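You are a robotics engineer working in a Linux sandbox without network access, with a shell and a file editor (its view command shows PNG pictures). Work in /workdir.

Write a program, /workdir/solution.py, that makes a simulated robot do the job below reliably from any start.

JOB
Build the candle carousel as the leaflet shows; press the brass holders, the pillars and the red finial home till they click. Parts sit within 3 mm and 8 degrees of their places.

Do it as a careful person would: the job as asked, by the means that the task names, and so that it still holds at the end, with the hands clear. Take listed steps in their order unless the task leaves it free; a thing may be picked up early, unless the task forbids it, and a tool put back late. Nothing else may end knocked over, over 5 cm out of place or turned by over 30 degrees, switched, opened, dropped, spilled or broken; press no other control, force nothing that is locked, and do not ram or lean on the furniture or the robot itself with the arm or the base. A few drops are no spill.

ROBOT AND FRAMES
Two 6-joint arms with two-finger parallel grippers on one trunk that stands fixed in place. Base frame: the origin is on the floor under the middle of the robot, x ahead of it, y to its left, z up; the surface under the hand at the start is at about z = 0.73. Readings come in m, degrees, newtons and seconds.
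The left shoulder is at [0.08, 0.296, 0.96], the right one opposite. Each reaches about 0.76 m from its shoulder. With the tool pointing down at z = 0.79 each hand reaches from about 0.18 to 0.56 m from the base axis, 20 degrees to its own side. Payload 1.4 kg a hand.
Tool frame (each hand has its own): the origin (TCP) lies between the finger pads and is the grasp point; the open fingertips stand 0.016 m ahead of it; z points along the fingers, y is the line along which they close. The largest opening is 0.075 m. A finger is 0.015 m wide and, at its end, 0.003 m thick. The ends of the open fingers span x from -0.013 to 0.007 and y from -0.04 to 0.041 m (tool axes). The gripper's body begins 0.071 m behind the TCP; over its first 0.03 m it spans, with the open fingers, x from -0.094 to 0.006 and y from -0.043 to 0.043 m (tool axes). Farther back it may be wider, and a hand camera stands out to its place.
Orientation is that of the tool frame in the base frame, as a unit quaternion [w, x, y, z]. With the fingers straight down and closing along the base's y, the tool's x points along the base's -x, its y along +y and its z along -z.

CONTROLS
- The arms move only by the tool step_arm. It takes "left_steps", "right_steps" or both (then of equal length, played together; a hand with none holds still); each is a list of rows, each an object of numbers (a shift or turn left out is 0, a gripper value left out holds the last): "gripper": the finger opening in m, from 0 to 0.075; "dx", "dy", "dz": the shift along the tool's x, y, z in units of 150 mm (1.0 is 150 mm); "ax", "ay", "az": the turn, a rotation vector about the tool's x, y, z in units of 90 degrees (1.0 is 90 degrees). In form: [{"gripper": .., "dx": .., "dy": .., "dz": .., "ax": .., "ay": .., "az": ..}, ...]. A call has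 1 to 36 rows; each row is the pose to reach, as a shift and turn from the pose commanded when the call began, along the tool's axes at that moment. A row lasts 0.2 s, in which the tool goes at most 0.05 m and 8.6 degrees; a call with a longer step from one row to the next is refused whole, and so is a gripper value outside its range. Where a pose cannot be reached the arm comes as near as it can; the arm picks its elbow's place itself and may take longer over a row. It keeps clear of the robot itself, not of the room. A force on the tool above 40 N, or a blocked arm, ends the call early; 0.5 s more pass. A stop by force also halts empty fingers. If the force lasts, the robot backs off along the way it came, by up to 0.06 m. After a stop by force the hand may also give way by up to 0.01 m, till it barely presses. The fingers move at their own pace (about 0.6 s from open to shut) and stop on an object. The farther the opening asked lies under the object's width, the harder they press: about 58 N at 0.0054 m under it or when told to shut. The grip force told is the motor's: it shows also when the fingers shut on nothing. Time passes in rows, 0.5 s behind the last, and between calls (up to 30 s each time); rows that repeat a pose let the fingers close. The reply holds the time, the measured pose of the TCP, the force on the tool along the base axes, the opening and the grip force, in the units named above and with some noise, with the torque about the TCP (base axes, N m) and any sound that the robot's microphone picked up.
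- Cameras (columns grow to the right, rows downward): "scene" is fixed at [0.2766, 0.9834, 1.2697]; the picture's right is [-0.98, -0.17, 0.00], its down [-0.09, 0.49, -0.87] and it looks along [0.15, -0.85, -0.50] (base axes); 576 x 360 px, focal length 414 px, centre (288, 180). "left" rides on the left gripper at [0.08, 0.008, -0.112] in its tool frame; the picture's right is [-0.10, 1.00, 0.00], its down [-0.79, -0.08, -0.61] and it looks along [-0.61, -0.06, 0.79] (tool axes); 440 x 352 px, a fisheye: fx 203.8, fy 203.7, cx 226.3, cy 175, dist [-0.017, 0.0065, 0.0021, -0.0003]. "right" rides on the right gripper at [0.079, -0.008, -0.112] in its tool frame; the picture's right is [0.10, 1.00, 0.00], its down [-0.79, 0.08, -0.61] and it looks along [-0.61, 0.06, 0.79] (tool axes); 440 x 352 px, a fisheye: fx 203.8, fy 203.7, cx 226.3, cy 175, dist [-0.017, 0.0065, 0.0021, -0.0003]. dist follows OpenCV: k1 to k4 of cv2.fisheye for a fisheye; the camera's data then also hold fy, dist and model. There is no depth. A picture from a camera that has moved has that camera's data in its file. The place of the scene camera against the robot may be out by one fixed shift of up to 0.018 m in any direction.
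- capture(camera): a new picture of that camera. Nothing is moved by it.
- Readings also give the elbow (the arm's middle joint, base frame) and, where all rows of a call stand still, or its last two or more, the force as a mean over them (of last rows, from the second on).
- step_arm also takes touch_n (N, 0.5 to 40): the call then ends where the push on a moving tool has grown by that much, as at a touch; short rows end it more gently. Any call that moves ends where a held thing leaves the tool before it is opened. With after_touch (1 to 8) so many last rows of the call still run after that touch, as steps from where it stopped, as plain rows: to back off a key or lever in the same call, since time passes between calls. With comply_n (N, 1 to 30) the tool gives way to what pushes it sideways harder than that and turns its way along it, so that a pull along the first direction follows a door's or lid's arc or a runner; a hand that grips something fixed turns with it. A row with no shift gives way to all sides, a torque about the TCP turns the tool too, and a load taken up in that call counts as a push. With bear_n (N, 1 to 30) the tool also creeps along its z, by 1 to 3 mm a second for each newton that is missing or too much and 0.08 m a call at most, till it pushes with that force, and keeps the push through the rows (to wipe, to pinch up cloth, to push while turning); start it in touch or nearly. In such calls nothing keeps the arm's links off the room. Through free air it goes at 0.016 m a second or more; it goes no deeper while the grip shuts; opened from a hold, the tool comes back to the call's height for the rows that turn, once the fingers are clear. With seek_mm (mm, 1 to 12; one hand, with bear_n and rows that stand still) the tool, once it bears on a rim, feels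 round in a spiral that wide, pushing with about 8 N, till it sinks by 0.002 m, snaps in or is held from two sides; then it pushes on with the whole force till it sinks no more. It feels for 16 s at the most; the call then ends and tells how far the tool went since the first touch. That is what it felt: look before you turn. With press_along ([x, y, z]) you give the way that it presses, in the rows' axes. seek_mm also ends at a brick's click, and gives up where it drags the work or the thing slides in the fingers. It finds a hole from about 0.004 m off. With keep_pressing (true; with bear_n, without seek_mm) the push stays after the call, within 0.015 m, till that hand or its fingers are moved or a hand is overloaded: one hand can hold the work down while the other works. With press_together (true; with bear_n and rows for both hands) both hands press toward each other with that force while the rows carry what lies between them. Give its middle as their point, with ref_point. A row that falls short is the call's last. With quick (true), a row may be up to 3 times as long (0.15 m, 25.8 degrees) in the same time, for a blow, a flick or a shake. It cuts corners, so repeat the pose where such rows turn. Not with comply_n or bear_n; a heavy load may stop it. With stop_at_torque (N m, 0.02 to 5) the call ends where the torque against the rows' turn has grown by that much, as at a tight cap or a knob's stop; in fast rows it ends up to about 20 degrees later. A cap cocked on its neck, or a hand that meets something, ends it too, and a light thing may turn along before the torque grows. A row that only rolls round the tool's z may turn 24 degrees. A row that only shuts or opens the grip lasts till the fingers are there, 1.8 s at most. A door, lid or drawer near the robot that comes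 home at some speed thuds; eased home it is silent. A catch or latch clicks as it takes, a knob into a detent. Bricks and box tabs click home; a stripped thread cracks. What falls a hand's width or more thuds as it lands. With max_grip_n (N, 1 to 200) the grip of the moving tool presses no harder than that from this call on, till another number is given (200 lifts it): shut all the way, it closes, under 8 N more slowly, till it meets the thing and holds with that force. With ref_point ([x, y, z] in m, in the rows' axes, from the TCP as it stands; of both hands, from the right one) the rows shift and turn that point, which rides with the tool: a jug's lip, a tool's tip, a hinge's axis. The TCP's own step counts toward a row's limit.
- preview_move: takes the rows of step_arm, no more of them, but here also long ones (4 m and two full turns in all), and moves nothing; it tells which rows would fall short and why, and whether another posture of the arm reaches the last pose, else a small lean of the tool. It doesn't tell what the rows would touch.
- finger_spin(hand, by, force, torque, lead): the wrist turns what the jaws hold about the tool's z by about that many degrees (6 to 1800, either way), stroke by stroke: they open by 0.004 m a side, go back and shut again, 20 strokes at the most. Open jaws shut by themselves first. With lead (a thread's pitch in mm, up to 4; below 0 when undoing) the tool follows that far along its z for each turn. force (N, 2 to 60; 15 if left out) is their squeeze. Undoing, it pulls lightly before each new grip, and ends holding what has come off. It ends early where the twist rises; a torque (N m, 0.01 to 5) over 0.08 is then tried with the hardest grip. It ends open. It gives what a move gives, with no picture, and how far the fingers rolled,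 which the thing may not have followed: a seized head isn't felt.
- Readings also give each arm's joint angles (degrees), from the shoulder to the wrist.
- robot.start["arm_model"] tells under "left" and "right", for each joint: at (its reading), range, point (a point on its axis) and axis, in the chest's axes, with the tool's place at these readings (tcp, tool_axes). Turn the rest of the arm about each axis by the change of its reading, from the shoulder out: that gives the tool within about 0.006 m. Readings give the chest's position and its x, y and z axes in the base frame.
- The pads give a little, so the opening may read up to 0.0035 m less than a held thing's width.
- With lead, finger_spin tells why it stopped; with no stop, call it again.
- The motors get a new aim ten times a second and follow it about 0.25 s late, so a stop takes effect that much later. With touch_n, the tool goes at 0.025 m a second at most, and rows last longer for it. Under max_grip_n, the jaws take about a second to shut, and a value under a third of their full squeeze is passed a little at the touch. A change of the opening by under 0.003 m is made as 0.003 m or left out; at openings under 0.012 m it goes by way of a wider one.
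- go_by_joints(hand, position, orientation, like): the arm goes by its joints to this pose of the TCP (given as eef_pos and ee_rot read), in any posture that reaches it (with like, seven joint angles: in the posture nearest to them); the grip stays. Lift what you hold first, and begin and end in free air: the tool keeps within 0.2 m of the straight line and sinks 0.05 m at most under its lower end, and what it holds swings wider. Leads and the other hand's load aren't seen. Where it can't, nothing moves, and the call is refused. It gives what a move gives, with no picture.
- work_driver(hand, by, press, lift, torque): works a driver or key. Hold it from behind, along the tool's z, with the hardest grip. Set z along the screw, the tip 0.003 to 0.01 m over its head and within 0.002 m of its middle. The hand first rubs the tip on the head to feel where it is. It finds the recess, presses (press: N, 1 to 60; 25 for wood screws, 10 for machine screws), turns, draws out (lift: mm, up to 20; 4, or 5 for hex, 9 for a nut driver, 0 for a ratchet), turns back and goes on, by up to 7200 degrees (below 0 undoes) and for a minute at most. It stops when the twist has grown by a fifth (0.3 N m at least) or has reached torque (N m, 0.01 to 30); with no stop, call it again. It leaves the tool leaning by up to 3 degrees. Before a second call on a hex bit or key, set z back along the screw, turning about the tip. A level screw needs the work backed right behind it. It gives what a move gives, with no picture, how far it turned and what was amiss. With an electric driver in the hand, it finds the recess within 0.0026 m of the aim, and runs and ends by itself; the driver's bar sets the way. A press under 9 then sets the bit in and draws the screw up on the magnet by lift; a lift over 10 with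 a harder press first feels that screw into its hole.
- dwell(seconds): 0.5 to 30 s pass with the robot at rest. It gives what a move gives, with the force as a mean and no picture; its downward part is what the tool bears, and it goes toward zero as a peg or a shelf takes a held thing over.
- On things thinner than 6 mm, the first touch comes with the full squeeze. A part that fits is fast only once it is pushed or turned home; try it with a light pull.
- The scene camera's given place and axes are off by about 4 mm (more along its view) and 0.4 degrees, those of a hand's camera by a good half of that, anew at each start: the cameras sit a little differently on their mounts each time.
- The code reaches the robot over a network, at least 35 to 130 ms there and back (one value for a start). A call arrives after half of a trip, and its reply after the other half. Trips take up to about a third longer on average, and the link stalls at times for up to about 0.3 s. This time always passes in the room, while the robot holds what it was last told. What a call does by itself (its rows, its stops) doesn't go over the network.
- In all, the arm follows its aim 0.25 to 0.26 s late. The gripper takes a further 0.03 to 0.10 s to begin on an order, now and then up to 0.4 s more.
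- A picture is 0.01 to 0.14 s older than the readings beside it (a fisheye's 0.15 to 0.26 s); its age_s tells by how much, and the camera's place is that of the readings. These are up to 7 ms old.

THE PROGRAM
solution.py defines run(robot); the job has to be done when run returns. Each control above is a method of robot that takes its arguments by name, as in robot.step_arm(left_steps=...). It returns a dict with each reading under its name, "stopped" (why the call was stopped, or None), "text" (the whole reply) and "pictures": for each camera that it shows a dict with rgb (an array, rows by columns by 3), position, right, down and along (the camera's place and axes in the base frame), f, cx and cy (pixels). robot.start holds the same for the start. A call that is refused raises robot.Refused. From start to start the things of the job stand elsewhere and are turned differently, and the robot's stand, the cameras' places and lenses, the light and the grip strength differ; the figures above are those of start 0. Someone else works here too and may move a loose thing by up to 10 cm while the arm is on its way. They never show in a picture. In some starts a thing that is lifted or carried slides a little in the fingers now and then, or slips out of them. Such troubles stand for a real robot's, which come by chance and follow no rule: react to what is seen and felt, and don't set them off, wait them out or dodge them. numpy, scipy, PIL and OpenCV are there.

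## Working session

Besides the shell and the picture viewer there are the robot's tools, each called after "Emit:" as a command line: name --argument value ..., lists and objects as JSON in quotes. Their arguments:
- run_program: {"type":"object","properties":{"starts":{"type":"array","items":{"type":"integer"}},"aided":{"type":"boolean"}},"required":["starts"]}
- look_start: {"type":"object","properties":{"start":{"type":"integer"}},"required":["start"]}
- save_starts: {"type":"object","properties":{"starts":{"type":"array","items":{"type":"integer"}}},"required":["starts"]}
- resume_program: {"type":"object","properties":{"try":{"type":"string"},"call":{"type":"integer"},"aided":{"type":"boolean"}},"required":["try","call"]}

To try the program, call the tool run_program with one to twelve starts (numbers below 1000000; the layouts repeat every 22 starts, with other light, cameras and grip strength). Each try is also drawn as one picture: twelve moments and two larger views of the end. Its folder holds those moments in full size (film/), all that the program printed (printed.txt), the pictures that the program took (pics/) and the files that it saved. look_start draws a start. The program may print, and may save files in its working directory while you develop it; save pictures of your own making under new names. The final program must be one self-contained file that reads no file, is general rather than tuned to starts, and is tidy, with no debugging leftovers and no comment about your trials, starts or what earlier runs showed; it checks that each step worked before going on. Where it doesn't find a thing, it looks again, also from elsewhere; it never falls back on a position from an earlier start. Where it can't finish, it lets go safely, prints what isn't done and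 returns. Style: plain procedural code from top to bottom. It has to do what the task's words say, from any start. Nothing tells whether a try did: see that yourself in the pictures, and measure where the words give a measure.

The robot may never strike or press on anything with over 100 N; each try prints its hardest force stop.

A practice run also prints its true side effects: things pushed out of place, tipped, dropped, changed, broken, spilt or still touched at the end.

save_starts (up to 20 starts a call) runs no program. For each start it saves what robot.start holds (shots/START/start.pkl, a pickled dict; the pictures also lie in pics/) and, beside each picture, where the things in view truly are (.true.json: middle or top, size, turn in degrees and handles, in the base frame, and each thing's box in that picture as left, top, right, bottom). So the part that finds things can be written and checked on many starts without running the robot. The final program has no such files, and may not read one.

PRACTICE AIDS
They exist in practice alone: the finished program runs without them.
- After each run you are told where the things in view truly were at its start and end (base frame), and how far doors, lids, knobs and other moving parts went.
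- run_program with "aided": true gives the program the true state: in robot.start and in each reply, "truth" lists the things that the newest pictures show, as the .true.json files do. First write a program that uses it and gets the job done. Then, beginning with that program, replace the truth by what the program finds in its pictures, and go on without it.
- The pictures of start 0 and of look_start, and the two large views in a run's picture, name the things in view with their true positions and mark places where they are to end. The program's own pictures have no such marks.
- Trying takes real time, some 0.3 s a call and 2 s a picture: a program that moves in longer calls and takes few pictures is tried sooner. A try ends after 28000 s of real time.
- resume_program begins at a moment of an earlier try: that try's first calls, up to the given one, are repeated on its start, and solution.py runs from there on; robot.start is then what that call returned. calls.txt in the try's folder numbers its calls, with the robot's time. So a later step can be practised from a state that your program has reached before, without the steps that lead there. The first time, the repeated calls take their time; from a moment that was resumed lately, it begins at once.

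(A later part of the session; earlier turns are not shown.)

View /workdir/runs/032_start121/film.png

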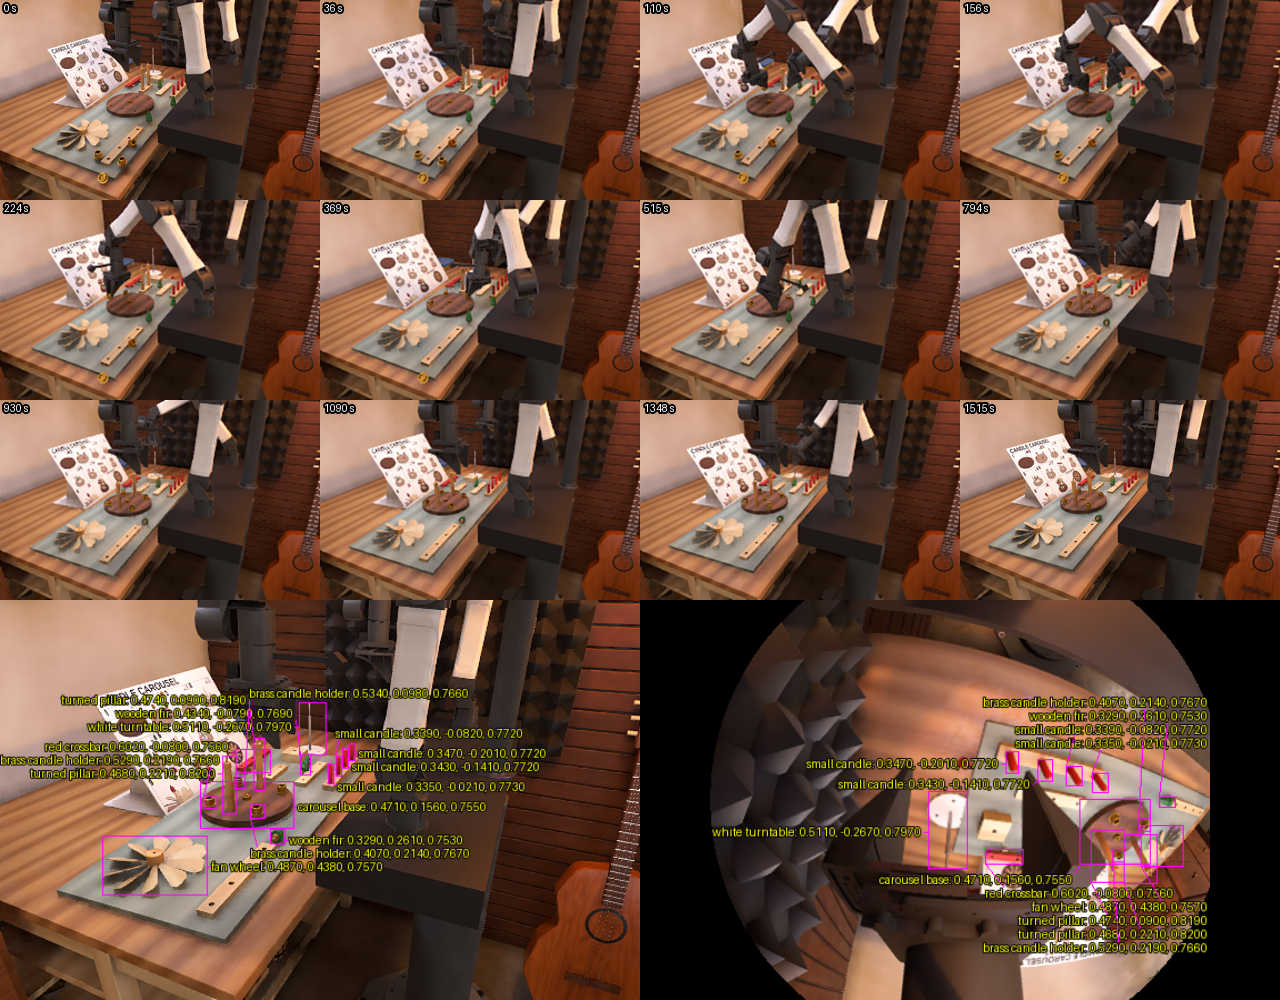

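```bash
cd /workdir && cat src/50_arm.py src/60_watch.py
```

```text
# ---------------------------------------------------------------- what the arms read, and where they truly are

WIDE = .075
BACKLASH = np.radians([.35, 0, 0, 0, 0, 0])
DRIFT = spread(1.1, .25)
STIFFNESS = np.array([80, 80, 80, 10, 10, 10])
JOINT = np.eye(6)
MOUNT = {'left': pose((.0795, .0077, -.1121), turn(np.radians([-28.45, -31.36, 91.76]))),
         'right': pose((.0795, -.0077, -.1121), turn(np.radians([-30.58, -27.72, 81.08])))}
# the outline of a fingertip as its camera sees it (mm, y from the finger's inner face)
TIP = np.array([(-31.1, 0, -21.4), (-21.1, 0, -5.4), (-14.2, 0, 3.7), (-8.2, .4, 13.7), (4.8, .8, 18.6), (4.8, 3.8, 16.7),
                (4.8, 5.4, 7.7), (4.8, 7.2, -3.3), (4.8, 11.2, -17.3)]) / 1000


def read_joints(reply, hand):
    """The joint readings, sharpened by the finer reading of the tool's pose."""
    a, s = np.radians(reply[hand + '_joint angles']), -SIDE[hand]
    q = np.array([s * a[0], a[1], a[3], a[4], s * (a[5] - np.pi / 2), s * a[6]])
    read = pose(reply[hand + '_eef_pos'] + ARM[hand]['error'][6:9], Rotation.from_quat(np.roll(reply[hand + '_ee_rot'], -1)).as_matrix())
    weight = np.repeat([1e4, 1.2e3], 3)
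    J = np.vstack([jacobian(hand, q, read[:3, 3]) * weight[:, None], np.eye(6) / 6e-4])
    return q + np.linalg.lstsq(J, np.r_[change(forward(hand, q), read) * weight, np.zeros(6)], rcond=None)[0]


def wake(robot):
    """An arm's error has 20 terms: 6 joint offsets, the shoulder's shift (3) and lean (2), 3 for sag and 6 local ones."""
    WORLD.clear()
    TRIED.clear()
    for hand in SIDE:
        sizes = np.r_[np.radians([2, 1.2, 1.2, 2.5, 2.5, 2.5]), .014, .014, .005, .008, .008, .04, .03, .1, np.sqrt(np.diag(DRIFT))]
        arm = ARM[hand] = dict(error=np.zeros(20), cov=np.diag(sizes ** 2), slack=np.zeros(6), mount=MOUNT[hand], mount_cov=spread(2.5, .001),
                               lag=np.radians([.43, .53, 1.09, 1.29, 1.1, .91]), sag=np.radians([0, -.26, -.19, -.07, 0, 0]), still=True)
        arm['q'] = arm['aim'] = read_joints(robot.start, hand)
    note(robot.start)
    resume(robot)


def error_gain(hand, q, point):
    """How the pose of a point that rides on the tool depends on the terms of the arm's error."""
    T, J, eye = forward(hand, q), jacobian(hand, q, point), np.eye(3)
    sag = J * jacobian(hand, q, apply(T, (-.03, 0, -.12)))[2]
    lean = np.vstack([np.cross(eye, point - shoulder(hand)).T, eye])
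    local = np.vstack([np.cross(eye, point - T[:3, 3]).T, eye])
    return np.hstack([J, np.eye(6, 3), lean[:, :2], sag[:, 1:4], np.eye(6, 3), local])


def reckon(hand):
    arm = ARM[hand]
    q = arm['q'] + arm['slack'] + arm['error'][:6]
    T = forward(hand, q)
    arm['T'] = moved(T, error_gain(hand, q, T[:3, 3])[:, 9:] @ arm['error'][9:])
    arm['true'] = inverse(hand, arm['T'])


def note(reply):
    """Takes in a reply. What is known of an arm's local error fades as the arm moves on."""
    SOUNDS.extend(line for line in reply['text'].splitlines() if line.startswith('heard'))
    for hand, arm in ARM.items():
        q = read_joints(reply, hand)
        keep = np.exp(-max(travel(q, arm['q']) - .0005, 0) / .2)
        fade = np.r_[np.ones(14), np.full(6, keep)]
        arm['error'], arm['cov'] = arm['error'] * fade, arm['cov'] * np.outer(fade, fade)
        arm['cov'][14:, 14:] += (1 - keep ** 2) * DRIFT
        arm['slack'] = np.clip(arm['slack'] - (q - arm['q']), -BACKLASH / 2, BACKLASH / 2)
        arm.update(q=q, opening=reply[hand + '_opening'], force=np.array(reply[hand + '_wrist_force']), angles=list(reply[hand + '_joint angles']))
        reckon(hand)
    return reply


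def follow(hand, view):
    """Sets the hand to where its fresh view was taken from."""
    ARM[hand]['error'][14:] += change(where(hand), view['T'] @ inv(ARM[hand]['mount']))
    reckon(hand)


def learn(hand, H, expected, view):
    """Updates the arm's error from a camera pose that was expected and then measured."""
    arm = ARM[hand]
    S = H @ arm['cov'] @ H.T
    gain = arm['cov'] @ H.T @ np.linalg.inv(S)
    arm['error'] = arm['error'] + gain @ change(expected, view['T'])
    arm['cov'] = arm['cov'] - gain @ (S - view['cov']) @ gain.T
    reckon(hand)
    follow(hand, view)


def calibrate(hand, view):
    """Finds the camera's place on its hand from the outline of the empty fingers."""
    arm, rows = ARM[hand], []
    for side in (-1, 1):
        P = (TIP + [0, arm['opening'] / 2, 0]) * [1, side, 1]
        rows += [np.r_[a + f * (b - a), (a - b) * side] for a, b in zip(P[:-1], P[1:]) for f in (.125, .375, .625, .875)]
    X, tangent = np.split(np.array(rows), 2, 1)
    bare = dict(view, T=arm['mount'])
    for sigma in (4, 2, 1):
        edge = dict(X=X, side=unit(np.cross(X - bare['T'][:3, 3], tangent)), want=np.tile([0, 0, 1.2], (len(X), 1)))
        d, quality, gain = search(bare, edge, sigma)
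        x, cov = solve(-twist(gain, X, bare['T']), d, quality, sigma, np.linalg.inv(arm['mount_cov']), change(arm['mount'], bare['T']))
        bare['T'] = moved(bare['T'], x)
    arm['mount'], arm['mount_cov'] = bare['T'], cov + spread(.4, .001)


def hide_hand(view, hand, border):
    T, half = where(hand), ARM[hand]['opening'] / 2
    for side in (-1, 1):
        levels = [[(x, side * (half + y / 1000), z / 1000) for x in (far / 1000, .007) for y in (0, thick)] for z, far, thick in [(16, -4, 3)] + FINGER + [(-75, -94, 26)]]
        for a, b in zip(levels[:-1], levels[1:]):
            hide(view, apply(T, a + b), border)


def hide_arm(view, hand):
    X, radius = arm_balls(hand, ARM[hand]['true'], WRIST)
    for x, r in zip(X, radius):
        across = np.linalg.svd((x - view['T'][:3, 3])[None])[2][1:]
        if norm(x - view['T'][:3, 3]) > 1.5 * r:
            hide(view, x + (r + .004) * ring(1, 1)[0][:, :2] @ across, 2)


def hide_trunk(view, hand):
    height, width = view['mask'].shape
    y, x = np.mgrid[2:height:4, 2:width:4]
    index = cast(trunk(hand), view['T'][:3, 3], rays(view, np.column_stack([x.ravel(), y.ravel()])))[1]
    view['mask'][cv2.resize(cv2.dilate(np.uint8(index >= 0).reshape(x.shape), np.ones((3, 3))), (width, height)) > 0] = 0


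def shoot(robot, hand, bare=False):
    """A picture from where the hand is believed to be, with the robot masked out."""
    if not ARM[hand]['still'] or not ARM[OTHER[hand]]['still']:
        note(robot.dwell(seconds=.5))
        for arm in ARM.values():
            arm['still'] = True
    view = develop(robot.capture(camera=hand)['pictures'][hand])
    if bare:
        calibrate(hand, view)
    view['T'], view['hand'] = where(hand) @ ARM[hand]['mount'], hand
    hide_hand(view, hand, 2)
    hide_hand(view, OTHER[hand], 1)
    hide_arm(view, OTHER[hand])
    hide_trunk(view, hand)
    return view


def place_view(hand, view, touched=False):
    """Locates a view's camera against the kit; this also corrects the arm's error. After a touch, arm and base may have given way."""
    arm, expected = ARM[hand], view['T']
    H = error_gain(hand, arm['true'], expected[:3, 3])
    arm['cov'][14:, 14:] += spread(2, .5) if touched else spread(.3, .08)
    base = where('base')
    locate(view, H @ arm['cov'] @ H.T, spread((2, 2, .01), (.01, .01, 1)) if touched else spread((.1, .1, .01), (.01, .01, .05)))
    if view['fit'] > .25:
        learn(hand, H, expected, view)
    else:
        view['T'], view['cov'] = expected, H @ arm['cov'] @ H.T
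        put('base', base)
    return view


def look(robot, hand, bare=False, touched=False):
    return place_view(hand, shoot(robot, hand, bare), touched)


# ---------------------------------------------------------------- moving

def steps_for(hand, Q, opening=None):
    """The rows of step_arm that lead through the motor aims Q."""
    steps = inv(forward(hand, ARM[hand]['aim'])) @ forward(hand, Q)
    turns = rotvec(steps[:, :3, :3])
    for i in range(1, len(turns)):
        turns[i] = min(turns[i], turns[i] - 2 * np.pi * unit(turns[i]), key=lambda v: norm(v - turns[i - 1]))
    values = np.hstack([steps[:, :3, 3] / .15, turns / (np.pi / 2)])
    fingers = {} if opening is None else {'gripper': float(opening)}
    return {hand + '_steps': [dict(zip(('dx', 'dy', 'dz', 'ax', 'ay', 'az'), row), **fingers) for row in values.tolist()]}


def preview(robot, hand, Q):
    """What the robot says to these true joint angles as a path."""
    Q = Q[np.unique(np.linspace(0, len(Q) - 1, 30).round().astype(int))] - (ARM[hand]['true'] - ARM[hand]['q'])
    try:
        text = robot.preview_move(**steps_for(hand, np.clip(Q, LOW, HIGH)))['text']
    except robot.Refused:
        return 'fall short'
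    if 'fall short' in text or leeway(Q[-1]) <= 0: say('   preview', D(Q[-1]).round(), len(Q), text[:200])  #D
    return text if leeway(Q[-1]) > 0 else text + ' fall short'


def resume(robot):
    """Sets the aims of both arms to where they are; at the start and after a stop they are not known."""
    for hand, arm in ARM.items():
        arm['aim'], arm['still'] = arm['q'], False
        T = forward(hand, arm['aim'])
        try:
            reply = note(robot.go_by_joints(hand=hand, position=(T[:3, 3] - arm['error'][6:9]).tolist(), like=arm['angles'],
                                            orientation=np.roll(Rotation.from_matrix(T[:3, :3]).as_quat(), 1).tolist()))
            heard(hand, reply)  #D
        except robot.Refused as refusal:
            say('resume refused', refusal)  #D
            continue
        if reply['stopped']:
            arm['aim'] = arm['q']


def command(robot, hand, Q, opening=None, **options):
    """Sends rows of motor aims; tells whether all of them ran."""
    arm, Q = ARM[hand], np.array([confine(hand, q) for q in Q])
    steps = inv(forward(hand, np.vstack([arm['aim'], Q[:-1]]))) @ forward(hand, Q)
    counts = np.maximum(norm(steps[:, :3, 3]) / .13, norm(rotvec(steps[:, :3, :3])) / .41).astype(int) + 1
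    Q = np.vstack([np.linspace(a, b, n + 1)[1:] for a, b, n in zip([arm['aim'], *Q], Q, counts)])
    while True:
        turned = norm(rotvec((inv(forward(hand, arm['aim'])) @ forward(hand, Q[:36]))[:, :3, :3]))
        count = max(np.cumprod(turned < 2.3).sum(), 1)
        before = dict(arm)  #D
        try:
            reply = note(robot.step_arm(**steps_for(hand, Q[:count], opening), quick=True, **options))
        except robot.Refused as refusal:
            say('   REFUSED', refusal)  #D
            return False
        record(hand, before, Q[:count], reply)  #D
        arm['aim'], arm['still'], Q = Q[count - 1], False, Q[count:]
        heard(hand, reply)  #D
        if reply['stopped'] or 'out of reach' in reply['text']:
            resume(robot)
            if 'left the tool' in reply['text'] and opening is None:
                grip(robot, hand, 0)
            return False
        if not len(Q):
            return True


def friction(hand, q):
    """By how much each joint trails its aim. At the shoulder this grows with the weight that it bears."""
    weight = np.sin(np.cumsum(q[..., 1:4], -1) - [0, .24, 0]) @ np.radians([1, .61, .2])
    return ARM[hand]['lag'] + np.abs(weight)[..., None] * JOINT[1]


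def drive(robot, hand, Q, opening=None):
    """Follows true joint angles row by row. Each aim leads by the joint's friction, which is learned from long moves."""
    arm, ways = ARM[hand], [np.zeros(6)]
    Q = np.asarray(Q) - (arm['true'] - arm['q'] - arm['slack'])
    for step in np.diff(np.vstack([arm['q'] + arm['slack'], Q]), axis=0):
        ways.append(np.clip(ways[-1] + step / np.radians(.08), -1, 1))
    ways = np.array(ways[1:])
    Q = Q + ways * BACKLASH / 2
    if not command(robot, hand, Q + ways * friction(hand, Q) + arm['sag'], opening):
        return False
    if travel(Q[0], Q[-1]) > .08:
        short = .06 * np.clip(Q[-1] - arm['q'], -.007, .007) * (np.abs(ways[-4:].sum(0)) == 4)
        arm['lag'], arm['sag'] = arm['lag'] + short * ways[-1], arm['sag'] + short * (arm['sag'] != 0)
    return True


def ease(Q, step=.035):
    """Rows along the waypoints Q that start and end gently."""
    s = np.r_[0, np.cumsum(np.maximum(travel(Q[1:], Q[:-1]), np.abs(np.diff(Q, axis=0)).sum(1) * .12) + 1e-9)]
    f = np.linspace(0, 1, int(np.ceil(1.4 * s[-1] / step)) + 3)[1:]
    f = f - .8 * np.sin(2 * np.pi * f) / (2 * np.pi)
    return np.stack([np.interp(f * s[-1], s, column) for column in Q.T], 1)


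def go(robot, hand, T, opening=None):
    """Takes the hand to a pose along a free path, if it can a plain one; tells whether there was one."""
    goal = inverse(hand, T)
    for margin, attempts in ((.03, 0), (.02, 0), (.03, 120), (.045, 120), (.018, 200), (.01, 200)) if leeway(goal) > -1 else ():
        path = route(hand, goal, margin, attempts)
        Q = path and ease(np.array([ARM[hand]['true']] + path))
        if path and 'fall short' not in preview(robot, hand, Q):
            return drive(robot, hand, Q, opening)
    say('no way for', hand, T[:3, 3], 'leeway %.0f' % leeway(goal), 'gaps', room(hand, np.array([ARM[hand]['true'], goal]), own_balls(hand), obstacles(hand)) * 1000)  #D
    return False


def straight(hand, T0, T1, n):
    x = change(T0, T1)
    return inverse(hand, np.array([moved(T0, f * x) for f in np.linspace(0, 1, n + 1)[1:]]))


def glide(robot, hand, T, step=.008, opening=None):
    """Moves the hand along a straight line."""
    Q = straight(hand, where(hand), T, 10)
    return drive(robot, hand, ease(np.vstack([ARM[hand]['true'], Q]), step), opening)


def grip(robot, hand, opening, force=200):
    arm = ARM[hand]
    return command(robot, hand, [arm['q'] + arm['sag']] * (5 if force > 50 else 9), opening, max_grip_n=force)


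def nudge(robot, hand, dq):
    """A small step of some joints. For the smallest steps, a short pulse frees the joint from its friction for a moment."""
    arm, way = ARM[hand], np.sign(dq)
    gain, onset, soft = np.array([.53, .55, .5, .45, .5, .5]), np.radians([.19, .06, 0, -.08, .05, 0]), np.radians([.12, .1, .2, .2, .24, .2])
    dq, lag = dq + (arm['slack'] + way * BACKLASH / 2) * np.abs(way), friction(hand, arm['true'])
    small = np.abs(dq) < np.radians([.5, .4, 0, .6, .6, 0])
    pulse = way * (1.5 * lag + onset + soft * np.log(np.expm1(np.abs(dq * small) / gain / soft) + .01)) + .7 * arm['sag'] * np.abs(way)
    rest, lead = arm['q'] + arm['sag'], dq + way * lag
    command(robot, hand, [rest, rest + np.where(small, pulse, lead), rest + np.where(small, dq, lead)])


def settle(robot, hand, points, targets, tolerance, tries):
    """Nudges points of the tool to their targets until they are within the tolerance along x, y and z.
    Each nudge uses those joints that promise the least miss."""
    for _ in range(tries):
        at = apply(where(hand), points).reshape(-1, 3)
        miss = (targets - at) / tolerance
        if norm(miss).max() < 1:
            return
        J, options = np.array([jacobian(hand, ARM[hand]['true'], x) for x in at]), []
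        J, miss = np.vstack([*J[:, :3] / tolerance[:, None], J[0, 3:] / np.radians(3)]), np.r_[miss.ravel(), 0, 0, 0]
        for used in itertools.product((0, 1), repeat=6):
            dq = np.linalg.lstsq(J * used, miss, rcond=None)[0] * used
            doubt = np.minimum(np.radians([.06, .14, .3, .08, .05, .15]) + .2 * np.abs(dq), np.radians([.15, .2, .3, .25, .2, .15]) + .05 * np.abs(dq))
            barred = not any(used) or leeway(ARM[hand]['q'] + dq) < min(leeway(ARM[hand]['q']), -1)
            options.append((norm(J @ dq - miss) ** 2 + .5 * np.sum((J * doubt * used) ** 2) + 1e3 * barred, dq))
        nudge(robot, hand, min(options, key=lambda option: option[0])[1])


# ---------------------------------------------------------------- choosing where to look from

def vantages(hand, X, across, ahead, margin, n=2500):
    """Tool poses, best first, from which this hand's camera sees the points X and much of the kit, if it can square to the
    direction `across`. They keep clear of the other arm, also at the joint angles `ahead`."""
    target, mount, other = X.mean(0), ARM[hand]['mount'], OTHER[hand]
    heading, rise = bearing(hand, target) + RNG.uniform(-110, 110, n), RNG.uniform(8 if target[2] < MAT + .1 else -5, 60, n)
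    reach = RNG.uniform(.13, .33, n)
    sight = (spin(2, np.radians(heading)) @ spin(1, np.radians(rise)))[:, :3, 0]
    eye = target - sight * reach[:, None]
    T = pointing(np.zeros(3), heading + RNG.uniform(-45, 45, n), 90 - rise - RNG.uniform(-5, 40, n))
    T[:, :3, 3] = eye - T[:, :3, :3] @ mount[:3, 3]
    seen, Q = unit(apply(inv(T @ mount), X)), inverse(hand, T)
    clear = (seen[..., 1] < -.2) | ((np.abs(seen[..., 0]) < .18) & (seen[..., 1] < .05))
    good = (leeway(Q) > 4) & (clear & (seen[..., 2] > .76)).all(1)
    T, Q, eye, sight, reach = T[good], Q[good], eye[good], sight[good], reach[good]
    if not len(T):
        return T
    scene = obstacles(hand) + [body for q in ahead for body in arm_bodies(other, q, WIDE, margin)]
    load = [name for name in WORLD if WORLD[name]['parent'] == other]
    gap = room(hand, Q, own_balls(hand), scene + [dict(b, T=pose(-.05 * UP) @ b['T']) for b in bodies(('seen', 'solid')) if b['names'][0] in load])
    balls, radius = arm_balls(other, ARM[other]['true'], hand_balls(ARM[other]['opening']))
    scene, in_sight = [b for b in bodies(('seen',)) if b['names'][0] not in load], np.zeros(len(T))
    for x in X:
        D = unit(eye - x)
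        blocked = ((balls - x) @ D.T > 0) & (norm(balls - x)[:, None] ** 2 - ((balls - x) @ D.T) ** 2 < (radius[:, None] + .002) ** 2)
        in_sight += ~blocked.any(0) & (cast([b for b in scene if distance(b, x[None])[0] > .001], x, D)[0] > reach)
    marks = unit(apply(inv(T @ mount), apply(where('base'), .108 * ring(1, .5)[0] + .02 * UP)))
    kit = ((marks[..., 1] < .15) & (marks[..., 2] > .62)).mean(1)
    score = in_sight / len(X) * .13 / reach * np.minimum(gap / .03, 1) * (.3 + .7 * kit) * (.15 + np.cross(sight, unit(across * [1, 1, 0]))[:, 2] ** 2)
    score *= np.clip(.6 - sight[:, 2] + (target[2] > MAT + .1), 0, 1)
    order = np.argsort(.08 * travel(Q, ARM[hand]['true']) - score)
    return T[order[gap[order] > .018]]


def watch(robot, hand, X, across, ahead=()):
    """Takes the hand to a place from which its camera sees the points X, and at which it is not in the other arm's way."""
    for margin in (0, 30, 55):
        any(go(robot, hand, T, WIDE) for T in vantages(hand, X, across, ahead, margin)[:5])
        if not len(ahead) or 'other arm' not in preview(robot, OTHER[hand], np.array(ahead)):
            return
```

```bash
cd /workdir && sed -n 1,14p runs/032_start121/trace.txt | cut -c1-200; sed -n 164,215p runs/032_start121/trace.txt | cut -c1-330
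```

```text
   5/0   kit left [0.41 0.2 ] fit 0.67
   9/0   kit right [0.41 0.15] fit 0.65
  19/1    look left fit 0.63 innov [ 0.1  4.1  2.4 -0.3 -0.5  0.2] base [-0.  0.  0.]
  42/4    examine fan 3 lead 0.61 t0:0.25+0.71
  42/4    examine turntable 3 lead 0.33 t0:0.50+0.50 t24:0.29+0.45 t108:0.23+0.37 t43:0.20+0.40
  42/4    examine fir 0 3 lead 0.65 t0:0.74+0.63 t89:0.25+0.32
  42/4    examine fir 1 3 lead 1.01 t0:0.66+0.71
  42/4    examine fir 2 3 lead 1.08 t0:0.72+0.71
  42/4    examine holder 0 3 lead 0.11 t0:0.59+0.68 t105:0.53+0.59 t42:0.48+0.65 t106:0.51+0.59
  42/4    examine holder 1 3 lead 0.20 t0:0.64+0.67 t105:0.50+0.55 t105:0.53+0.49 t43:0.41+0.56
  42/4    examine holder 2 3 lead 0.04 t43:0.59+0.61 t106:0.56+0.58 t180:0.50+0.58 t42:0.43+0.59
  42/4    examine holder 3 3 lead 0.06 t42:0.54+0.54 t105:0.52+0.47 t104:0.45+0.50 t180:0.43+0.46
  42/4    examine finial 3 lead 0.07 t90:0.71+0.77 t115:0.62+0.83 t0:0.55+0.71 t115:0.49+0.77
  42/4 == call 30 holder
 671/98 == call 376 turntable
 671/98 TURNTABLE turntable [0 0 6] cost 1.6
 671/98   plan turntable [  85. -409.  -12.] t0 h75 cost 1.6 right lean 49/0 at [ -0.   0. 100.]
 683/99    examine turntable 1 lead 0.04 t98:0.18+0.18 t41:0.15+0.17 t106:0.12+0.22 t42:0.12+0.21
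 683/99 LOST turntable [  85. -409.  -12.] t0 h75
 693/100    look right fit 0.58 innov [-3.1 -2.6  1.7  0.1 -0.3  0. ] base [-0.  0. -0.]
 697/101    examine turntable 2 lead 0.38 t0:0.58+0.70 t114:0.31+0.47 t29:0.24+0.48 t28:0.22+0.48
 697/101 == call 390 turntable
 697/101 TURNTABLE turntable [0 0 6] cost 1.6
 697/101   plan turntable [  79. -433.  -34.] t0 h27 cost 1.6 right lean 49/-0 at [  0.   0. 100.]
 710/102    examine turntable 3 lead 0.38 t0:0.48+0.49 t1:0.36+0.48 t22:0.25+0.33 t28:0.17+0.36
 723/103   at turntable share 0.44 cover 0.50 [ 0.  -0.3 -0.7  0.3 -0.4 -0.1] miss [-0.08  0.85 -4.76]
 731/104    examine turntable 1 lead 0.81 t3:0.56+0.49 t1:0.58+0.45 t1:0.56+0.46 t1:0.55+0.45
 731/104   held turntable opening 7.0 share 0.57 moved [-5.3  0.2  3.9  5.9  1.2  5.2] lean 50/-1 at [ -7.  -2. 100.]
 731/104   carry turntable cost 2.2 to seat
 738/104    !! right stopped in row 13 (right hand): the force on the tool passed its limit at 43 N (the readings are from after the stop); the commanded pose is now the measured one ['stopped in row 13 (right hand): the force on the tool passed its limit at 43 N (the readings are from after the stop); the commanded pose is now 
 740/104   carry turntable cost 2.2 to seat
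 744/104    !! right stopped in row 13 (right hand): the force on the tool passed its limit at 51 N (the readings are from after the stop); the commanded pose is now the measured one ['stopped in row 13 (right hand): the force on the tool passed its limit at 51 N (the readings are from after the stop); the commanded pose is now 
 746/104   carry turntable cost 2.2 to seat
 749/104    !! right stopped in row 10 (right hand): the force on the tool passed its limit at 46 N (the readings are from after the stop); the commanded pose is now the measured one ['stopped in row 10 (right hand): the force on the tool passed its limit at 46 N (the readings are from after the stop); the commanded pose is now 
 751/104   carry turntable cost 2.2 to seat
 754/104    !! right stopped in row 12 (right hand): the force on the tool passed its limit at 46 N (the readings are from after the stop); the commanded pose is now the measured one ['stopped in row 12 (right hand): the force on the tool passed its limit at 46 N (the readings are from after the stop); the commanded pose is now 
 756/104   put away turntable True
 760/104    !! right stopped in row 14 (right hand): the held thing left the tool; the commanded pose is now the measured one ['stopped in row 14 (right hand): the held thing left the tool; the commanded pose is now the measured one'] F [-1.5 -0.5 -1. ]
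 764/104 LOST turntable [  29. -325.   69.] t22 h2
 768/105    look right fit 0.50 innov [-4.4 -0.4  0.2  0.   0.4  0.3] base [-0.  0. -0.]
 772/106    look right fit 0.53 innov [-5.5  1.   0.5 -0.1  0.  -0.2] base [ 0.  0. -0.]
 772/106    examine turntable 2 lead 0.32 t2:0.54+0.55 t108:0.32+0.35 t26:0.24+0.47 t112:0.25+0.34
 772/106 == call 431 turntable
 772/106 TURNTABLE turntable [0 0 6] cost 1.6
 772/106   plan turntable [  71. -428.  -30.] t2 h-19 cost 1.6 right lean 49/0 at [  0.  -0. 100.]
 784/107    look right fit 0.58 innov [-4.3  1.3  0.9  0.5 -0.6  0.3] base [ 0. -0. -0.]
 784/107    examine turntable 3 lead 0.49 t0:0.56+0.51 t2:0.35+0.41 t42:0.21+0.23 t108:0.20+0.23
 798/108   at turntable share 0.55 cover 0.35 [-0.  -0.2  0.3  0.  -0.6 -0.2] miss [-0.03  0.2  -3.48]
 807/109    examine turntable 1 lead 0.90 t1:0.61+0.57 t1:0.59+0.57 t1:0.58+0.58 t1:0.58+0.57
 807/109   held turntable opening 7.0 share 0.58 moved [-3.5 -0.3  3.6  1.  -2.7  0.3] lean 46/0 at [  0.  -1. 100.]
 807/109   carry turntable cost 1.5 to seat
 814/109    !! right stopped in row 3 (right hand): the force on the tool passed its limit at 45 N (the readings are from after the stop); the commanded pose is now the measured one ['stopped in row 3 (right hand): the force on the tool passed its limit at 45 N (the readings are from after the stop); the commanded pose is now th
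 815/109   carry turntable cost 1.5 to seat
 815/109 no way for right [0.4 0.2 0.9] leeway 30 gaps [-18.25  11.28]
 815/109   carry turntable cost 1.5 to seat
 828/109    !! right stopped in row 17 (right hand): the force on the tool passed its limit at 44 N (the readings are from after the stop); the commanded pose is now the measured one ['stopped in row 17 (right hand): the force on the tool passed its limit at 44 N (the readings are from after the stop); the commanded pose is now 
 830/109   carry turntable cost 1.5 to seat
 833/109    !! right stopped in row 11 (right hand): the force on the tool passed its limit at 47 N (the readings are from after the stop); the commanded pose is now the measured one ['stopped in row 11 (right hand): the force on the tool passed its limit at 47 N (the readings are from after the stop); the commanded pose is now 
 835/109   put away turntable True
 838/109    !! right stopped in row 8 (right hand): the force on the tool passed its limit at 54 N (the readings are from after the stop); the commanded pose is now the measured one ['stopped in row 8 (right hand): the force on the tool passed its limit at 54 N (the readings are from after the stop); the commanded pose is now th
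 843/109    !! right stopped in row 11 (right hand): the force on the tool passed its limit at 42 N (the readings are from after the stop); the commanded pose is now the measured one ['stopped in row 11 (right hand): the force on the tool passed its limit at 42 N (the readings are from after the stop); the commanded pose is now 
 844/109 LOST turntable [  25. -406.  -13.] t22 h-25
 849/110    look right fit 0.32 innov [-2.6  1.5 -0.   0.2  0.4  0.9] base [ 0. -0. -0.]
 853/111    look right fit 0.32 innov [-2.1  1.6  0.6  0.2  0.2  0.4] base [ 0. -0. -0.]
 853/111    examine turntable 2 lead 0.15 t1:0.35+0.55 t104:0.27+0.40 t109:0.28+0.31 t31:0.23+0.37
 853/111 == call 472 turntable
```

```bash
cd /workdir && cat src/70_find.py src/72_seek.py
```

```text
# ---------------------------------------------------------------- finding the kit

def in_kit(x, y, z=0):
    return where('kit') @ pose(np.array([x, y, z]) / 1000)


# where the parts that come in racks are packed
PACKED = {'crossbar': [(118, -240, 12)], 'candle': [(-145, -170 - 60 * i, 0) for i in range(4)], 'pillar': [(25, -165 - 65 * i, 3) for i in range(2)]}


def lay_out(T):
    """Enters the kit as it is packed."""
    WORLD.clear()
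    add('kit', T)
    add('base', T, 'kit')
    for kind, places in PACKED.items():
        for i, place in enumerate(places):
            add(f'{kind} {i}' if len(places) > 1 else kind, in_kit(*place), 'kit')


def guess_kit(view, count):
    """The poses within the robot's reach at which a plan of the kit matches a plan view of the picture best."""
    step, weights, scores, yaws = .005, np.array([1, .7, .25]), [], np.radians([0, -8, 8, -16, 16])
    X = np.dstack(np.meshgrid(np.arange(.07, .98, step), np.arange(-.75, .9, step), MAT + .008, indexing='ij'))
    seen = lookup(view['mask'], project(view, X)).astype(np.float32)
    picture = np.float32(lookup(view['colours'], project(view, X)) * weights * seen[..., None])
    P = np.dstack(np.meshgrid(np.arange(-46, 47) * step, np.arange(-90, 91) * step, 0, indexing='ij'))
    things = [b for b in SHAPES['kit'] + SHAPES['base'] if b['role'] != 'solid']
    colours = np.array([MATERIALS[b['colour']][:3] for b in things] + [MATERIALS['table'][:3]]) * weights
    for yaw in yaws:
        Y = P @ turn(UP * yaw)
        used = np.float32((np.abs(Y[..., :2] + [.02, 0]) < [.195, .43]).all(2))
        model = np.float32(colours[cast(things, 20 * UP, unit(Y.reshape(-1, 3) - 20 * UP))[1]].reshape(Y.shape) * used[..., None])
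        n, both, squares, model_squares, *sums = [cv2.matchTemplate(np.ascontiguousarray(a), np.ascontiguousarray(b), cv2.TM_CCORR) for a, b in
                                                  [(seen, used), (picture, model), ((picture ** 2).sum(2), used), (seen, (model ** 2).sum(2))]
                                                  + [(picture[..., c], used) for c in range(3)] + [(seen, model[..., c]) for c in range(3)]]
        a, b = np.array(sums[:3]), np.array(sums[3:])
        spreads = np.maximum((n * squares - (a * a).sum(0)) * (n * model_squares - (b * b).sum(0)), 1e5)
        scores.append((n * both - (a * b).sum(0)) / np.sqrt(spreads) * np.minimum(n / 5000, 1) - .3 * abs(yaw))
    score, X, found = np.max(scores, 0), X[46:-46, 90:-90], []
    for _ in range(count):
        i = np.unravel_index(score.argmax(), score.shape)
        found.append(pose((*X[i][:2], MAT)) @ spin(2, yaws[np.argmax(scores, 0)[i]]))
        score[norm(X - X[i]) < .07] = -2
    return found


# bearing from the shoulder, distance, tilt and yaw of poses that overlook the table (left arm; mirrored for the right)
OVERLOOKS = [(-35, .3, 12, -15), (0, .38, 22, 0), (-50, .23, 0, -10), (5, .19, 0, 0), (42, .28, 6, 10)]


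def overlook(hand, toward, reach, tilt, yaw):
    point = SHOULDER[hand] + reach * turn(UP * np.radians(SIDE[hand] * toward))[:, 0] + UP * (.05 if tilt > 10 else .025)
    return pointing(point, SIDE[hand] * yaw, tilt)


def parking(hand):
    """Two poses at the hand's own side, as far out as there is room for."""
    T = np.array([overlook(hand, toward, .2, 0, toward) for toward in (10, 0, -10, -20)])
    walls = [body for body in bodies(('solid',)) if body['colour'] == 'room']
    return T[np.argsort(-room(hand, inverse(hand, T), hand_balls(WIDE), walls + trunk(hand), cap=.035), kind='stable')[:2]]


def park(robot, hand):
    """Takes a hand out of the way; tells whether it is there."""
    T = parking(hand)
    return norm(T[:, :3, 3] - where(hand)[:3, 3]).min() < .02 or any(go(robot, hand, place, WIDE) for place in T)


def make_room(robot, hand):
    """Parks the other hand, for which this one may have to step back first."""
    if not park(robot, OTHER[hand]) and not any(thing['parent'] == hand for thing in WORLD.values()):
        park(robot, hand)
        park(robot, OTHER[hand])


def look_down(robot, hand, point, swing=0, n=3000):
    """A view from high above on a point of the table."""
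    toward, point = bearing(hand, point), np.r_[point[:2], MAT]
    yaw = toward / 2 + SIDE[hand] * swing + RNG.uniform(-40, 40, n)
    places = apply(pose(SHOULDER[hand]) @ spin(2, np.radians(toward + RNG.uniform(-35, 35, n))), RNG.uniform((.16, 0, .025), (.42, 0, .05), (n, 1, 3)))
    T = pointing(places[:, 0], yaw, RNG.uniform(-20, 40, n))
    seen, Q = apply(inv(T @ ARM[hand]['mount']), point[None])[:, 0], inverse(hand, T)
    cost = (angle(seen, np.array([0, -.25, 1])) / 12) ** 2 + norm(seen) / .03 + ((yaw - toward / 2 - SIDE[hand] * swing) / 25) ** 2
    good = np.nonzero(leeway(Q) > 5)[0]
    good = good[np.argsort(cost[good])][:300]
    for i in good[room(hand, Q[good], own_balls(hand), obstacles(hand)) > .025][:4]:
        if go(robot, hand, T[i], WIDE):
            break
    return look(robot, hand, bare=ARM[hand]['opening'] > WIDE - .002)


def find_kit(robot, hand):
    """Ties an arm to the kit, and enters the kit if it is not known yet; returns the view that did it, or None."""
    known = 'kit' in WORLD
    for place in OVERLOOKS:
        go(robot, hand, overlook(hand, *place), WIDE)
        view = shoot(robot, hand, bare=True)
        expected = view['T']
        for guess in guess_kit(view, 4) + ([where('kit')] if known else []):
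            if not known:
                lay_out(guess)
            view['T'] = where('kit') @ inv(guess) @ expected
            for _ in range(2):
                locate(view, spread((12, 12, 7), 2.5), spread(.01, .01))
            say('  kit', hand, guess[:2, 3], 'fit %.2f' % view['fit'])  #D
            if view['fit'] > .45:
                if not known:
                    camera = inv(where('kit')) @ view['T']
                    kit = expected @ inv(camera)
                    lay_out(pose((*kit[:2, 3], MAT)) @ spin(2, rotvec(kit[:3, :3])[2]))
                    view['T'] = where('kit') @ camera
                learn(hand, error_gain(hand, ARM[hand]['true'], expected[:3, 3]), expected, view)
                return view
        if not known:
            WORLD.clear()
    return None


# ---------------------------------------------------------------- finding loose parts

# how a part may lie: degrees between its axis and the vertical
RESTS = {'holder': (0, 42, 105, 180), 'fir': (0, 90, 101), 'finial': (0, 90, 114), 'candle': (0, 90), 'pillar': (0, 90),
         'turntable': (0, 29, 42, 108), 'fan': (0,), 'crossbar': (0,), 'base': (0,)}
SHADES = np.array([[.5, -.5, 0], [.5, .5, .35], [0, 0, 1]])


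def shown(kind):
    return [body for body in SHAPES[kind] if body['role'] in VISIBLE]


def middle(name):
    return apply(where(name), apply(SHAPES[WORLD[name]['kind']][0]['T'], SHAPES[WORLD[name]['kind']][0]['middle']))


def resting(kind, R):
    """How high a part's origin lies above the ground when it is turned by R."""
    if kind == 'crossbar':
        return np.abs(R[..., 2, :]) @ SHAPES[kind][0]['size'] / 2 - R[..., 2, :] @ SHAPES[kind][0]['middle']
    r, z = np.vstack([body['profile'] for body in shown(kind) if 'profile' in body]).T
    return (r * norm(R[..., :2, 2])[..., None] - z * R[..., 2, 2, None]).max(-1)


def grounds(X):
    """The heights of table, mat, base and turntable, each with the mask of the points X that may rest on it."""
    x, y, _ = apply(inv(where('kit')), X).T
    off_mat = np.maximum(np.abs(x + .02) - .17, np.abs(y) - .4)
    off_base = norm(X[:, :2] - where('base')[:2, 3]) - .108
    on_table = (x > -.245) & (x < .19) & (y < .455) & (y > -.58)
    return [(TABLE, on_table & (off_mat > -.003)), (MAT, (off_mat < .015) & (off_base > 0)), (MAT + .02, off_base < .005),
            (MAT + .04, (off_base < -.058) & seated('turntable'))]


def evidence(view, without):
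    """For each material, from -1 to 1: how much more each pixel looks like it than like the known scene; and that scene's depth."""
    y, x = np.mgrid[:224:2, :view['mask'].shape[1]:2]
    scene, names = bodies(VISIBLE, without) + [b for b in bodies(('solid',)) if b['colour'] == 'room'], list(MATERIALS)
    depth, index = cast(scene, view['T'][:3, 3], rays(view, np.column_stack([x.ravel(), y.ravel()]) + .5))
    label = np.array([-1 if b['role'] == 'solid' else names.index(b['colour']) for b in scene] + [names.index('room')])[index]
    depth, label = [a.reshape(x.shape).repeat(2, 0).repeat(2, 1) for a in (depth, label)]
    colours, usable = view['colours'][:224], (view['mask'][:224] > 0) & (label >= 0)
    mat = usable & (label == 0)
    shades = (colours - np.median(colours[mat] if mat.any() else colours.reshape(-1, 3), 0)) @ SHADES.T
    like = [(1 + (((shades - SHADES @ m[:3]) / m[3:]) ** 2).sum(2) / 5) ** -4 / np.prod(m[3:]) for m in MATERIALS.values()]
    for name, weight in (('white', 8000), ('rack', 1500)):
        like[names.index(name)] += weight * (view['image'][:224].min(2) > 230)
    like[names.index('red')] += like.pop()
    known = sum((cv2.dilate(np.float32(label == i), np.ones((3, 3))) + .05) * p for i, p in enumerate(like)) + 1
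    return {name: np.float32((1.05 * p - known) / (.95 * p + known) * usable) for name, p in zip(names, like)}, depth


def sightings(kind, views, proofs, count):
    """The likeliest places of the middles of parts of this kind, by the colour of their main body."""
    body, step = shown(kind)[-1 if kind == 'fan' else 0], .004
    x, y = np.meshgrid(np.arange(-.27, .2, step), np.arange(-.58, .48, step), indexing='ij')
    X = apply(where('kit'), np.column_stack([x.ravel(), y.ravel(), 0 * x.ravel()]))
    width = .06 if kind == 'fan' else .5 * norm(body['size'][::2]) if kind == 'crossbar' else .7 * body['profile'][:, 0].max()
    options = []
    for height in (0, .013, .03):
        total, seen = 0, .7
        for view, (proof, _) in zip(views, proofs):
            uv = project(view, (X + UP * height).reshape(x.shape + (3,)))
            total += lookup(np.pad(np.maximum(proof[body['colour']], 0), ((0, 1), (0, 0))), uv)
            seen += lookup(view['mask'], uv)
        options.append(cv2.GaussianBlur(np.float32(total / seen), (0, 0), .7 * width / step).ravel())
    score, found = np.max(options, 0) - 2 * ~np.any([ok for _, ok in grounds(X)], 0), []
    while len(found) < count and score.max() > .03:
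        i = score.argmax()
        found.append(X[i] + UP * (0, .013, .03)[np.argmax(options, 0)[i]])
        score[norm(X - X[i]) < width + .018] = -2
    return found


def match(kind, views, proofs, point, radius):
    """Lays each way in which the part may rest near a point over the views; returns scores and poses, best first."""
    parts, turns = shown(kind), {'fan': range(0, 36, 6), 'crossbar': range(0, 180, 6)}.get(kind, range(0, 360, 15))
    R = np.array([spin(2, np.radians(a)) @ spin(1, np.radians(t)) for t in RESTS[kind] for a in (turns if t % 180 or kind in ('fan', 'crossbar') else [0])])
    centre = SHAPES[kind][0]['middle']
    reach = max(norm(apply(b['T'], b['middle']) - centre) + b['reach'] for b in parts[:3])
    x, y = np.meshgrid(*[np.linspace(-radius, radius, 21)] * 2)
    X = point * [1, 1, 0] + np.column_stack([x.ravel(), y.ravel(), 0 * x.ravel()])
    X = np.vstack([X[ok] + UP * z for z, ok in grounds(X)])
    if not len(X):
        return []
    T = pose(UP * resting(kind, R[:, :3, :3])[:, None] - apply(R, centre[None])[:, 0] * [1, 1, 0]) @ R
    heights, total, area = apply(T, centre[None])[:, 0], np.zeros((len(T), len(X))), np.zeros(len(T))
    for view, (proof, depth) in zip(views, proofs):
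        eye, at = view['T'][:3, 3], project(view, point)
        scale = 1.1 * view['f'][0] / norm(point - eye)
        if not lookup(cv2.dilate(view['mask'], np.ones((9, 9))), at[None]):
            continue
        pixel = max(reach * scale / 24, .7)
        inner, outer = [np.arange(-n, n + 1) * pixel for n in (int(reach * scale / pixel) + 2, int((reach + 1.5 * radius + .03) * scale / pixel) + 4)]
        D, uv = rays(view, at + np.dstack(np.meshgrid(inner, inner)).reshape(-1, 2)), at + np.dstack(np.meshgrid(outer, outer))
        open_ = lookup(np.float32(depth > norm(point - eye) - .015), uv) * (np.abs(uv - view['centre']) < [220, 175]).all(2) * (uv[..., 1] < 223)
        patches = {b['colour']: np.float32(lookup(proof[b['colour']], uv) * open_) for b in parts}
        for i in range(len(T)):
            _, index = cast([dict(b, T=pose(point - heights[i]) @ T[i] @ b['T']) for b in parts], eye, D)
            label = np.array([b['colour'] for b in parts] + [''])[index].reshape(len(inner), -1)
            scores = sum(cv2.matchTemplate(patch, np.float32(label == colour), cv2.TM_CCORR) for colour, patch in patches.items())
            total[i] += lookup(scores, (project(view, X + heights[i]) - at) / pixel + (len(scores) - 1) / 2)[:] * pixel ** 2
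            area[i] += (index >= 0).sum() * pixel ** 2 * (lookup(view['mask'], uv) * open_)[len(scores) // 2:, len(scores) // 2:][:len(inner), :len(inner)][label != ''].mean()
    best = total.argmax(1)
    return sorted([(total[i, j] / (np.median(area) + 30), pose(X[j]) @ T[i]) for i, j in enumerate(best)], key=lambda item: -item[0])


def cover(name, views, proofs):
    """How well the colours within the thing's outline agree with it: the sum over its pixels in plain sight, and their number."""
    parts, total, area = [b for b in bodies(VISIBLE) if b['names'][0] == name], 0, 0
    for view, (proof, depth) in zip(views, proofs):
        size = int(1.2 * view['f'][0] * max(norm(apply(b['T'], b['middle']) - middle(name)) + b['reach'] for b in parts) / norm(middle(name) - view['T'][:3, 3]))
        offsets = np.arange(-size, size + 1, 1 + size // 40)
        uv = (project(view, middle(name)).round() + np.dstack(np.meshgrid(offsets, offsets)).reshape(-1, 2)).astype(int)
        uv = uv[(uv >= 0).all(1) & (uv < depth.shape[::-1]).all(1)]
        t, index = cast(parts, view['T'][:3, 3], rays(view, uv))
        seen = (t < depth[uv[:, 1], uv[:, 0]]) & (view['mask'][uv[:, 1], uv[:, 0]] > 0)
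        if WORLD[name]['kind'] == 'crossbar':
            grazing = np.abs(rays(view, uv) @ where(name)[:3, 2]) < .3
            seen &= ~grazing | (apply(inv(where(name)), view['T'][:3, 3] + rays(view, uv) * np.minimum(t, 9)[:, None])[:, 2] < .0102)
        total += sum(proof[b['colour']][uv[:, 1], uv[:, 0]][seen & (index == i)].sum() for i, b in enumerate(parts)) * (1 + size // 40) ** 2
        area += seen.sum() * (1 + size // 40) ** 2
    return total, area


def face_holes(views, tip=None):
    """Turns the turntable to where its empty holes are darkest and its firs greenest. The tip of a sunken peg also marks a hole."""
    T, turns = where('turntable'), np.radians(np.arange(0, 360, 2))
    X = apply(T @ spin(2, turns), np.array([[*FIR_HOLES[0], 34]]) / 1000)
    around, stem = X + np.vstack([np.zeros(3), .0057 * ring(1, 1)[0] @ T[:3, :3].T]), X + np.outer([.013, .027, .039], T[:3, 2])
    dark, green = np.zeros(len(X)) if tip is None else np.exp(-(norm((X - tip)[:, 0, :2]) / .004) ** 2), np.zeros(len(X))
    for view in views:
        proof, depth = evidence(view, ('turntable',))
        uv, front = project(view, around), np.float32(depth > norm(X - view['T'][:3, 3]).min() - .004) * view['mask'][:224]
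        light, white = lookup(view['colours'], uv)[..., 2], lookup(proof['green'], uv).max(1) < 0
        dark += np.clip(np.sort(light[:, 1:], 1)[:, 1] - light[:, 0], 0, .5) * lookup(front, uv[:, 0]) * white
        green += lookup(proof['green'] * front, project(view, stem)).mean(1)
    dark, green = [sum(np.roll(a, i) for i in range(-n, n + 1)) / (2 * n + 1) for a, n in ((dark, 1), (green, 7))]
    firs = [apply(thing['T'], np.zeros(3)) for thing in WORLD.values() if thing['parent'] == 'turntable' and thing['kind'] == 'fir']
    score = sum(np.roll(.6 * green if any(norm(1000 * fir[:2] - hole) < 10 for fir in firs) else dark, -60 * i) for i, hole in enumerate(FIR_HOLES))
    put('turntable', T @ spin(2, turns[np.argmax(score - .15 * np.minimum(turns, 2 * np.pi - turns))]))


def examine(name, views, guesses, doubt=None):
    """Measures a part from each of some guesses at its pose and keeps the best, with its lead over the best that lies otherwise.
    Tells whether edges and colours agree with that."""
    thing, proofs, results = WORLD[name], [evidence(view, (name,)) for view in views], []
    for T in guesses:
        put(name, T)
        shift = (3, 3, 4 if thing['kind'] == 'turntable' and len(views) > 1 else 1)
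        free = {name: spread(shift, (.8, .8, 4) if abs(T[2, 2]) > .99 else (2.5, 2.5, 7)) if doubt is None else doubt}
        share = fit(free, views, wide=True)
        if thing['kind'] == 'turntable':
            face_holes(views)
            share = fit(free, views)
        results.append((share - .1 * (T[2, 2] < -.9) + .03 * (doubt is not None and not results),) + cover(name, views, proofs) + (where(name),))
    scale = np.median([area for _, _, area, _ in results]) + 30
    scores = [share + .5 * total / scale for share, total, _, _ in results]
    share, total, area, T = results[np.argmax(scores)]
    put(name, T)
    thing['lead'] = max(scores) - max([score for score, result in zip(scores, results) if angle(result[3][:3, 2], T[:3, 2]) > 25], default=0)
    say('   examine', name, len(views), 'lead %.2f' % thing['lead'], ' '.join('t%.0f:%.2f+%.2f' % (angle(r[3][:3, 2], UP), r[0], r[1] / scale) for _, r in sorted(zip(scores, results), key=lambda x: -x[0])[:4]))  #D
    colour = total / (area + 30)
    return min(share, colour) > .15 and share + colour > .6 or share > (.45 if leash(thing['kind']) > .02 else .6) and colour > .03


def distinct(matches, count):
    """The best matches for each way of resting, up to `count` of each that differ clearly in their heading."""
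    kept = []
    for score, T in matches:
        alike = [other for other in kept if abs(other[2, 2] - T[2, 2]) < .01]
        if len(alike) < count and score > matches[0][0] - .3 and all(angle(T[:3, 2], other[:3, 2]) > 30 for other in alike):
            kept.append(T)
    return kept


def nearest(views, point, count):
    """The indices of the nearest views that show a point."""
    showing = [i for i, view in enumerate(views) if lookup(view['mask'], project(view, point[None]))[0]]
    return sorted(showing, key=lambda i: norm(views[i]['T'][:3, 3] - point))[:count]


def leash(kind):
    """How far from a sighting a part's middle may lie."""
    return .035 if kind in ('fan', 'turntable', 'crossbar', 'pillar', 'base') else .018


def spot(names, views):
    """Enters those of the missing parts that the views show."""
    for kind in dict.fromkeys(name.split()[0] for name in names):
        wanted, proofs = [name for name in names if name.split()[0] == kind], [evidence(view, ()) for view in views]
        found = [([(.11, in_kit(*place))], [views[i] for i in nearest(views, in_kit(*place)[:3, 3] + .02 * UP, 3)]) for place in PACKED.get(kind, ())]
        for point in sightings(kind, views, proofs, len(wanted) + 3):
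            near = nearest(views, point, 3)
            found.append((match(kind, [views[i] for i in near], [proofs[i] for i in near], point, leash(kind)), [views[i] for i in near]))
        for matches, near in sorted([item for item in found if all(item) and item[0][0][0] > .1], key=lambda item: -item[0][0][0]):
            point = apply(matches[0][1], SHAPES[kind][0]['middle'])
            if wanted and all(norm(middle(other) - point) > .02 for other in WORLD if WORLD[other]['kind'] == kind):
                add(wanted[0], matches[0][1])
                if examine(wanted[0], near, distinct(matches, 2)):
                    WORLD[wanted.pop(0)]['views'] = near
                else:
                    del WORLD[wanted[0]]


def still_there(name, view):
    """Checks and refines a part's pose with a close view, and with the earlier ones if it has not moved."""
    thing, before, point = WORLD[name], where(name), middle(name)
    views, guesses = [view], [before]
    if not thing['parent']:
        proofs = [evidence(view, (name,))]
        matches, (total, area) = match(thing['kind'], views, proofs, point, .018), cover(name, views, proofs)
        matches = matches if matches and matches[0][0] > .2 else []
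        stayed = total > .4 * (area + 30) or matches and norm(apply(matches[0][1], SHAPES[thing['kind']][0]['middle']) - point) < .014
        views += [old for old in thing['views'] if stayed and norm(old['T'][:3, 3] - view['T'][:3, 3]) > .04][:3]
        if thing['kind'] in ('pillar', 'candle') and abs(before[2, 2]) < .5:
            guesses.append(pose(point) @ spin(2, np.pi) @ pose(-point) @ before)
        guesses = guesses * (len(views) > 1 or not matches) + distinct(matches, 3)
    if examine(name, views, guesses):
        thing['views'] = views
        return True
    put(name, before)
    return False


def hidden(name, view):
    """Whether most of a part is out of a view's sight."""
    X, eye = apply(where(name), load_balls(WORLD[name]['kind'])[:, :3]), view['T'][:3, 3]
    in_sight = (cast(bodies(VISIBLE, [name]), eye, unit(X - eye))[0] > norm(X - eye)) * lookup(view['mask'], project(view, X))
    return WORLD[name]['kind'] != 'fan' and in_sight.mean() < .5


def look_closer(robot, name):
    """Checks a loose part with a close view from a new side."""
    point, views = middle(name), WORLD[name]['views']
    hand = min(SIDE, key=lambda h: norm(point - SHOULDER[h]))
    make_room(robot, hand)
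    watch(robot, hand, point[None], point - (views[0]['T'] if views else where(hand))[:3, 3])
    view = look(robot, hand, bare=True)
    return still_there(name, view) or hidden(name, view)


PARTS = ['fan', 'turntable', 'crossbar'] + [f'{kind} {i}' for kind, n in (('pillar', 2), ('fir', 3), ('holder', 4), ('candle', 4)) for i in range(n)] + ['finial']
SURVEY = [('left', -120, 120), ('left', -90, 340), ('right', -120, -110), ('right', -60, -370)]


def survey(robot, views=(), near=None):
    """Looks over the table until every part is known; if given, first around the point `near`. Tells whether all are."""
    views = list(views)
    for attempt in range(3):
        places = [(hand, in_kit(x + 40 * attempt, y + 50 * (0, 1, -1)[attempt])[:3, 3]) for hand, x, y in SURVEY]
        if near is not None and not attempt:
            hand = min(SIDE, key=lambda h: norm(near - SHOULDER[h]))
            places = [(hand, near + [0, y, 0]) for y in (-.06, .06)]
        for hand, point in places:
            make_room(robot, hand)
            views.append(look_down(robot, hand, point, 25 * (0, 1, -1)[attempt]))
        spot([name for name in PARTS if name not in WORLD], views)
        if all(name in WORLD for name in PARTS):
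            return True
    return False
```

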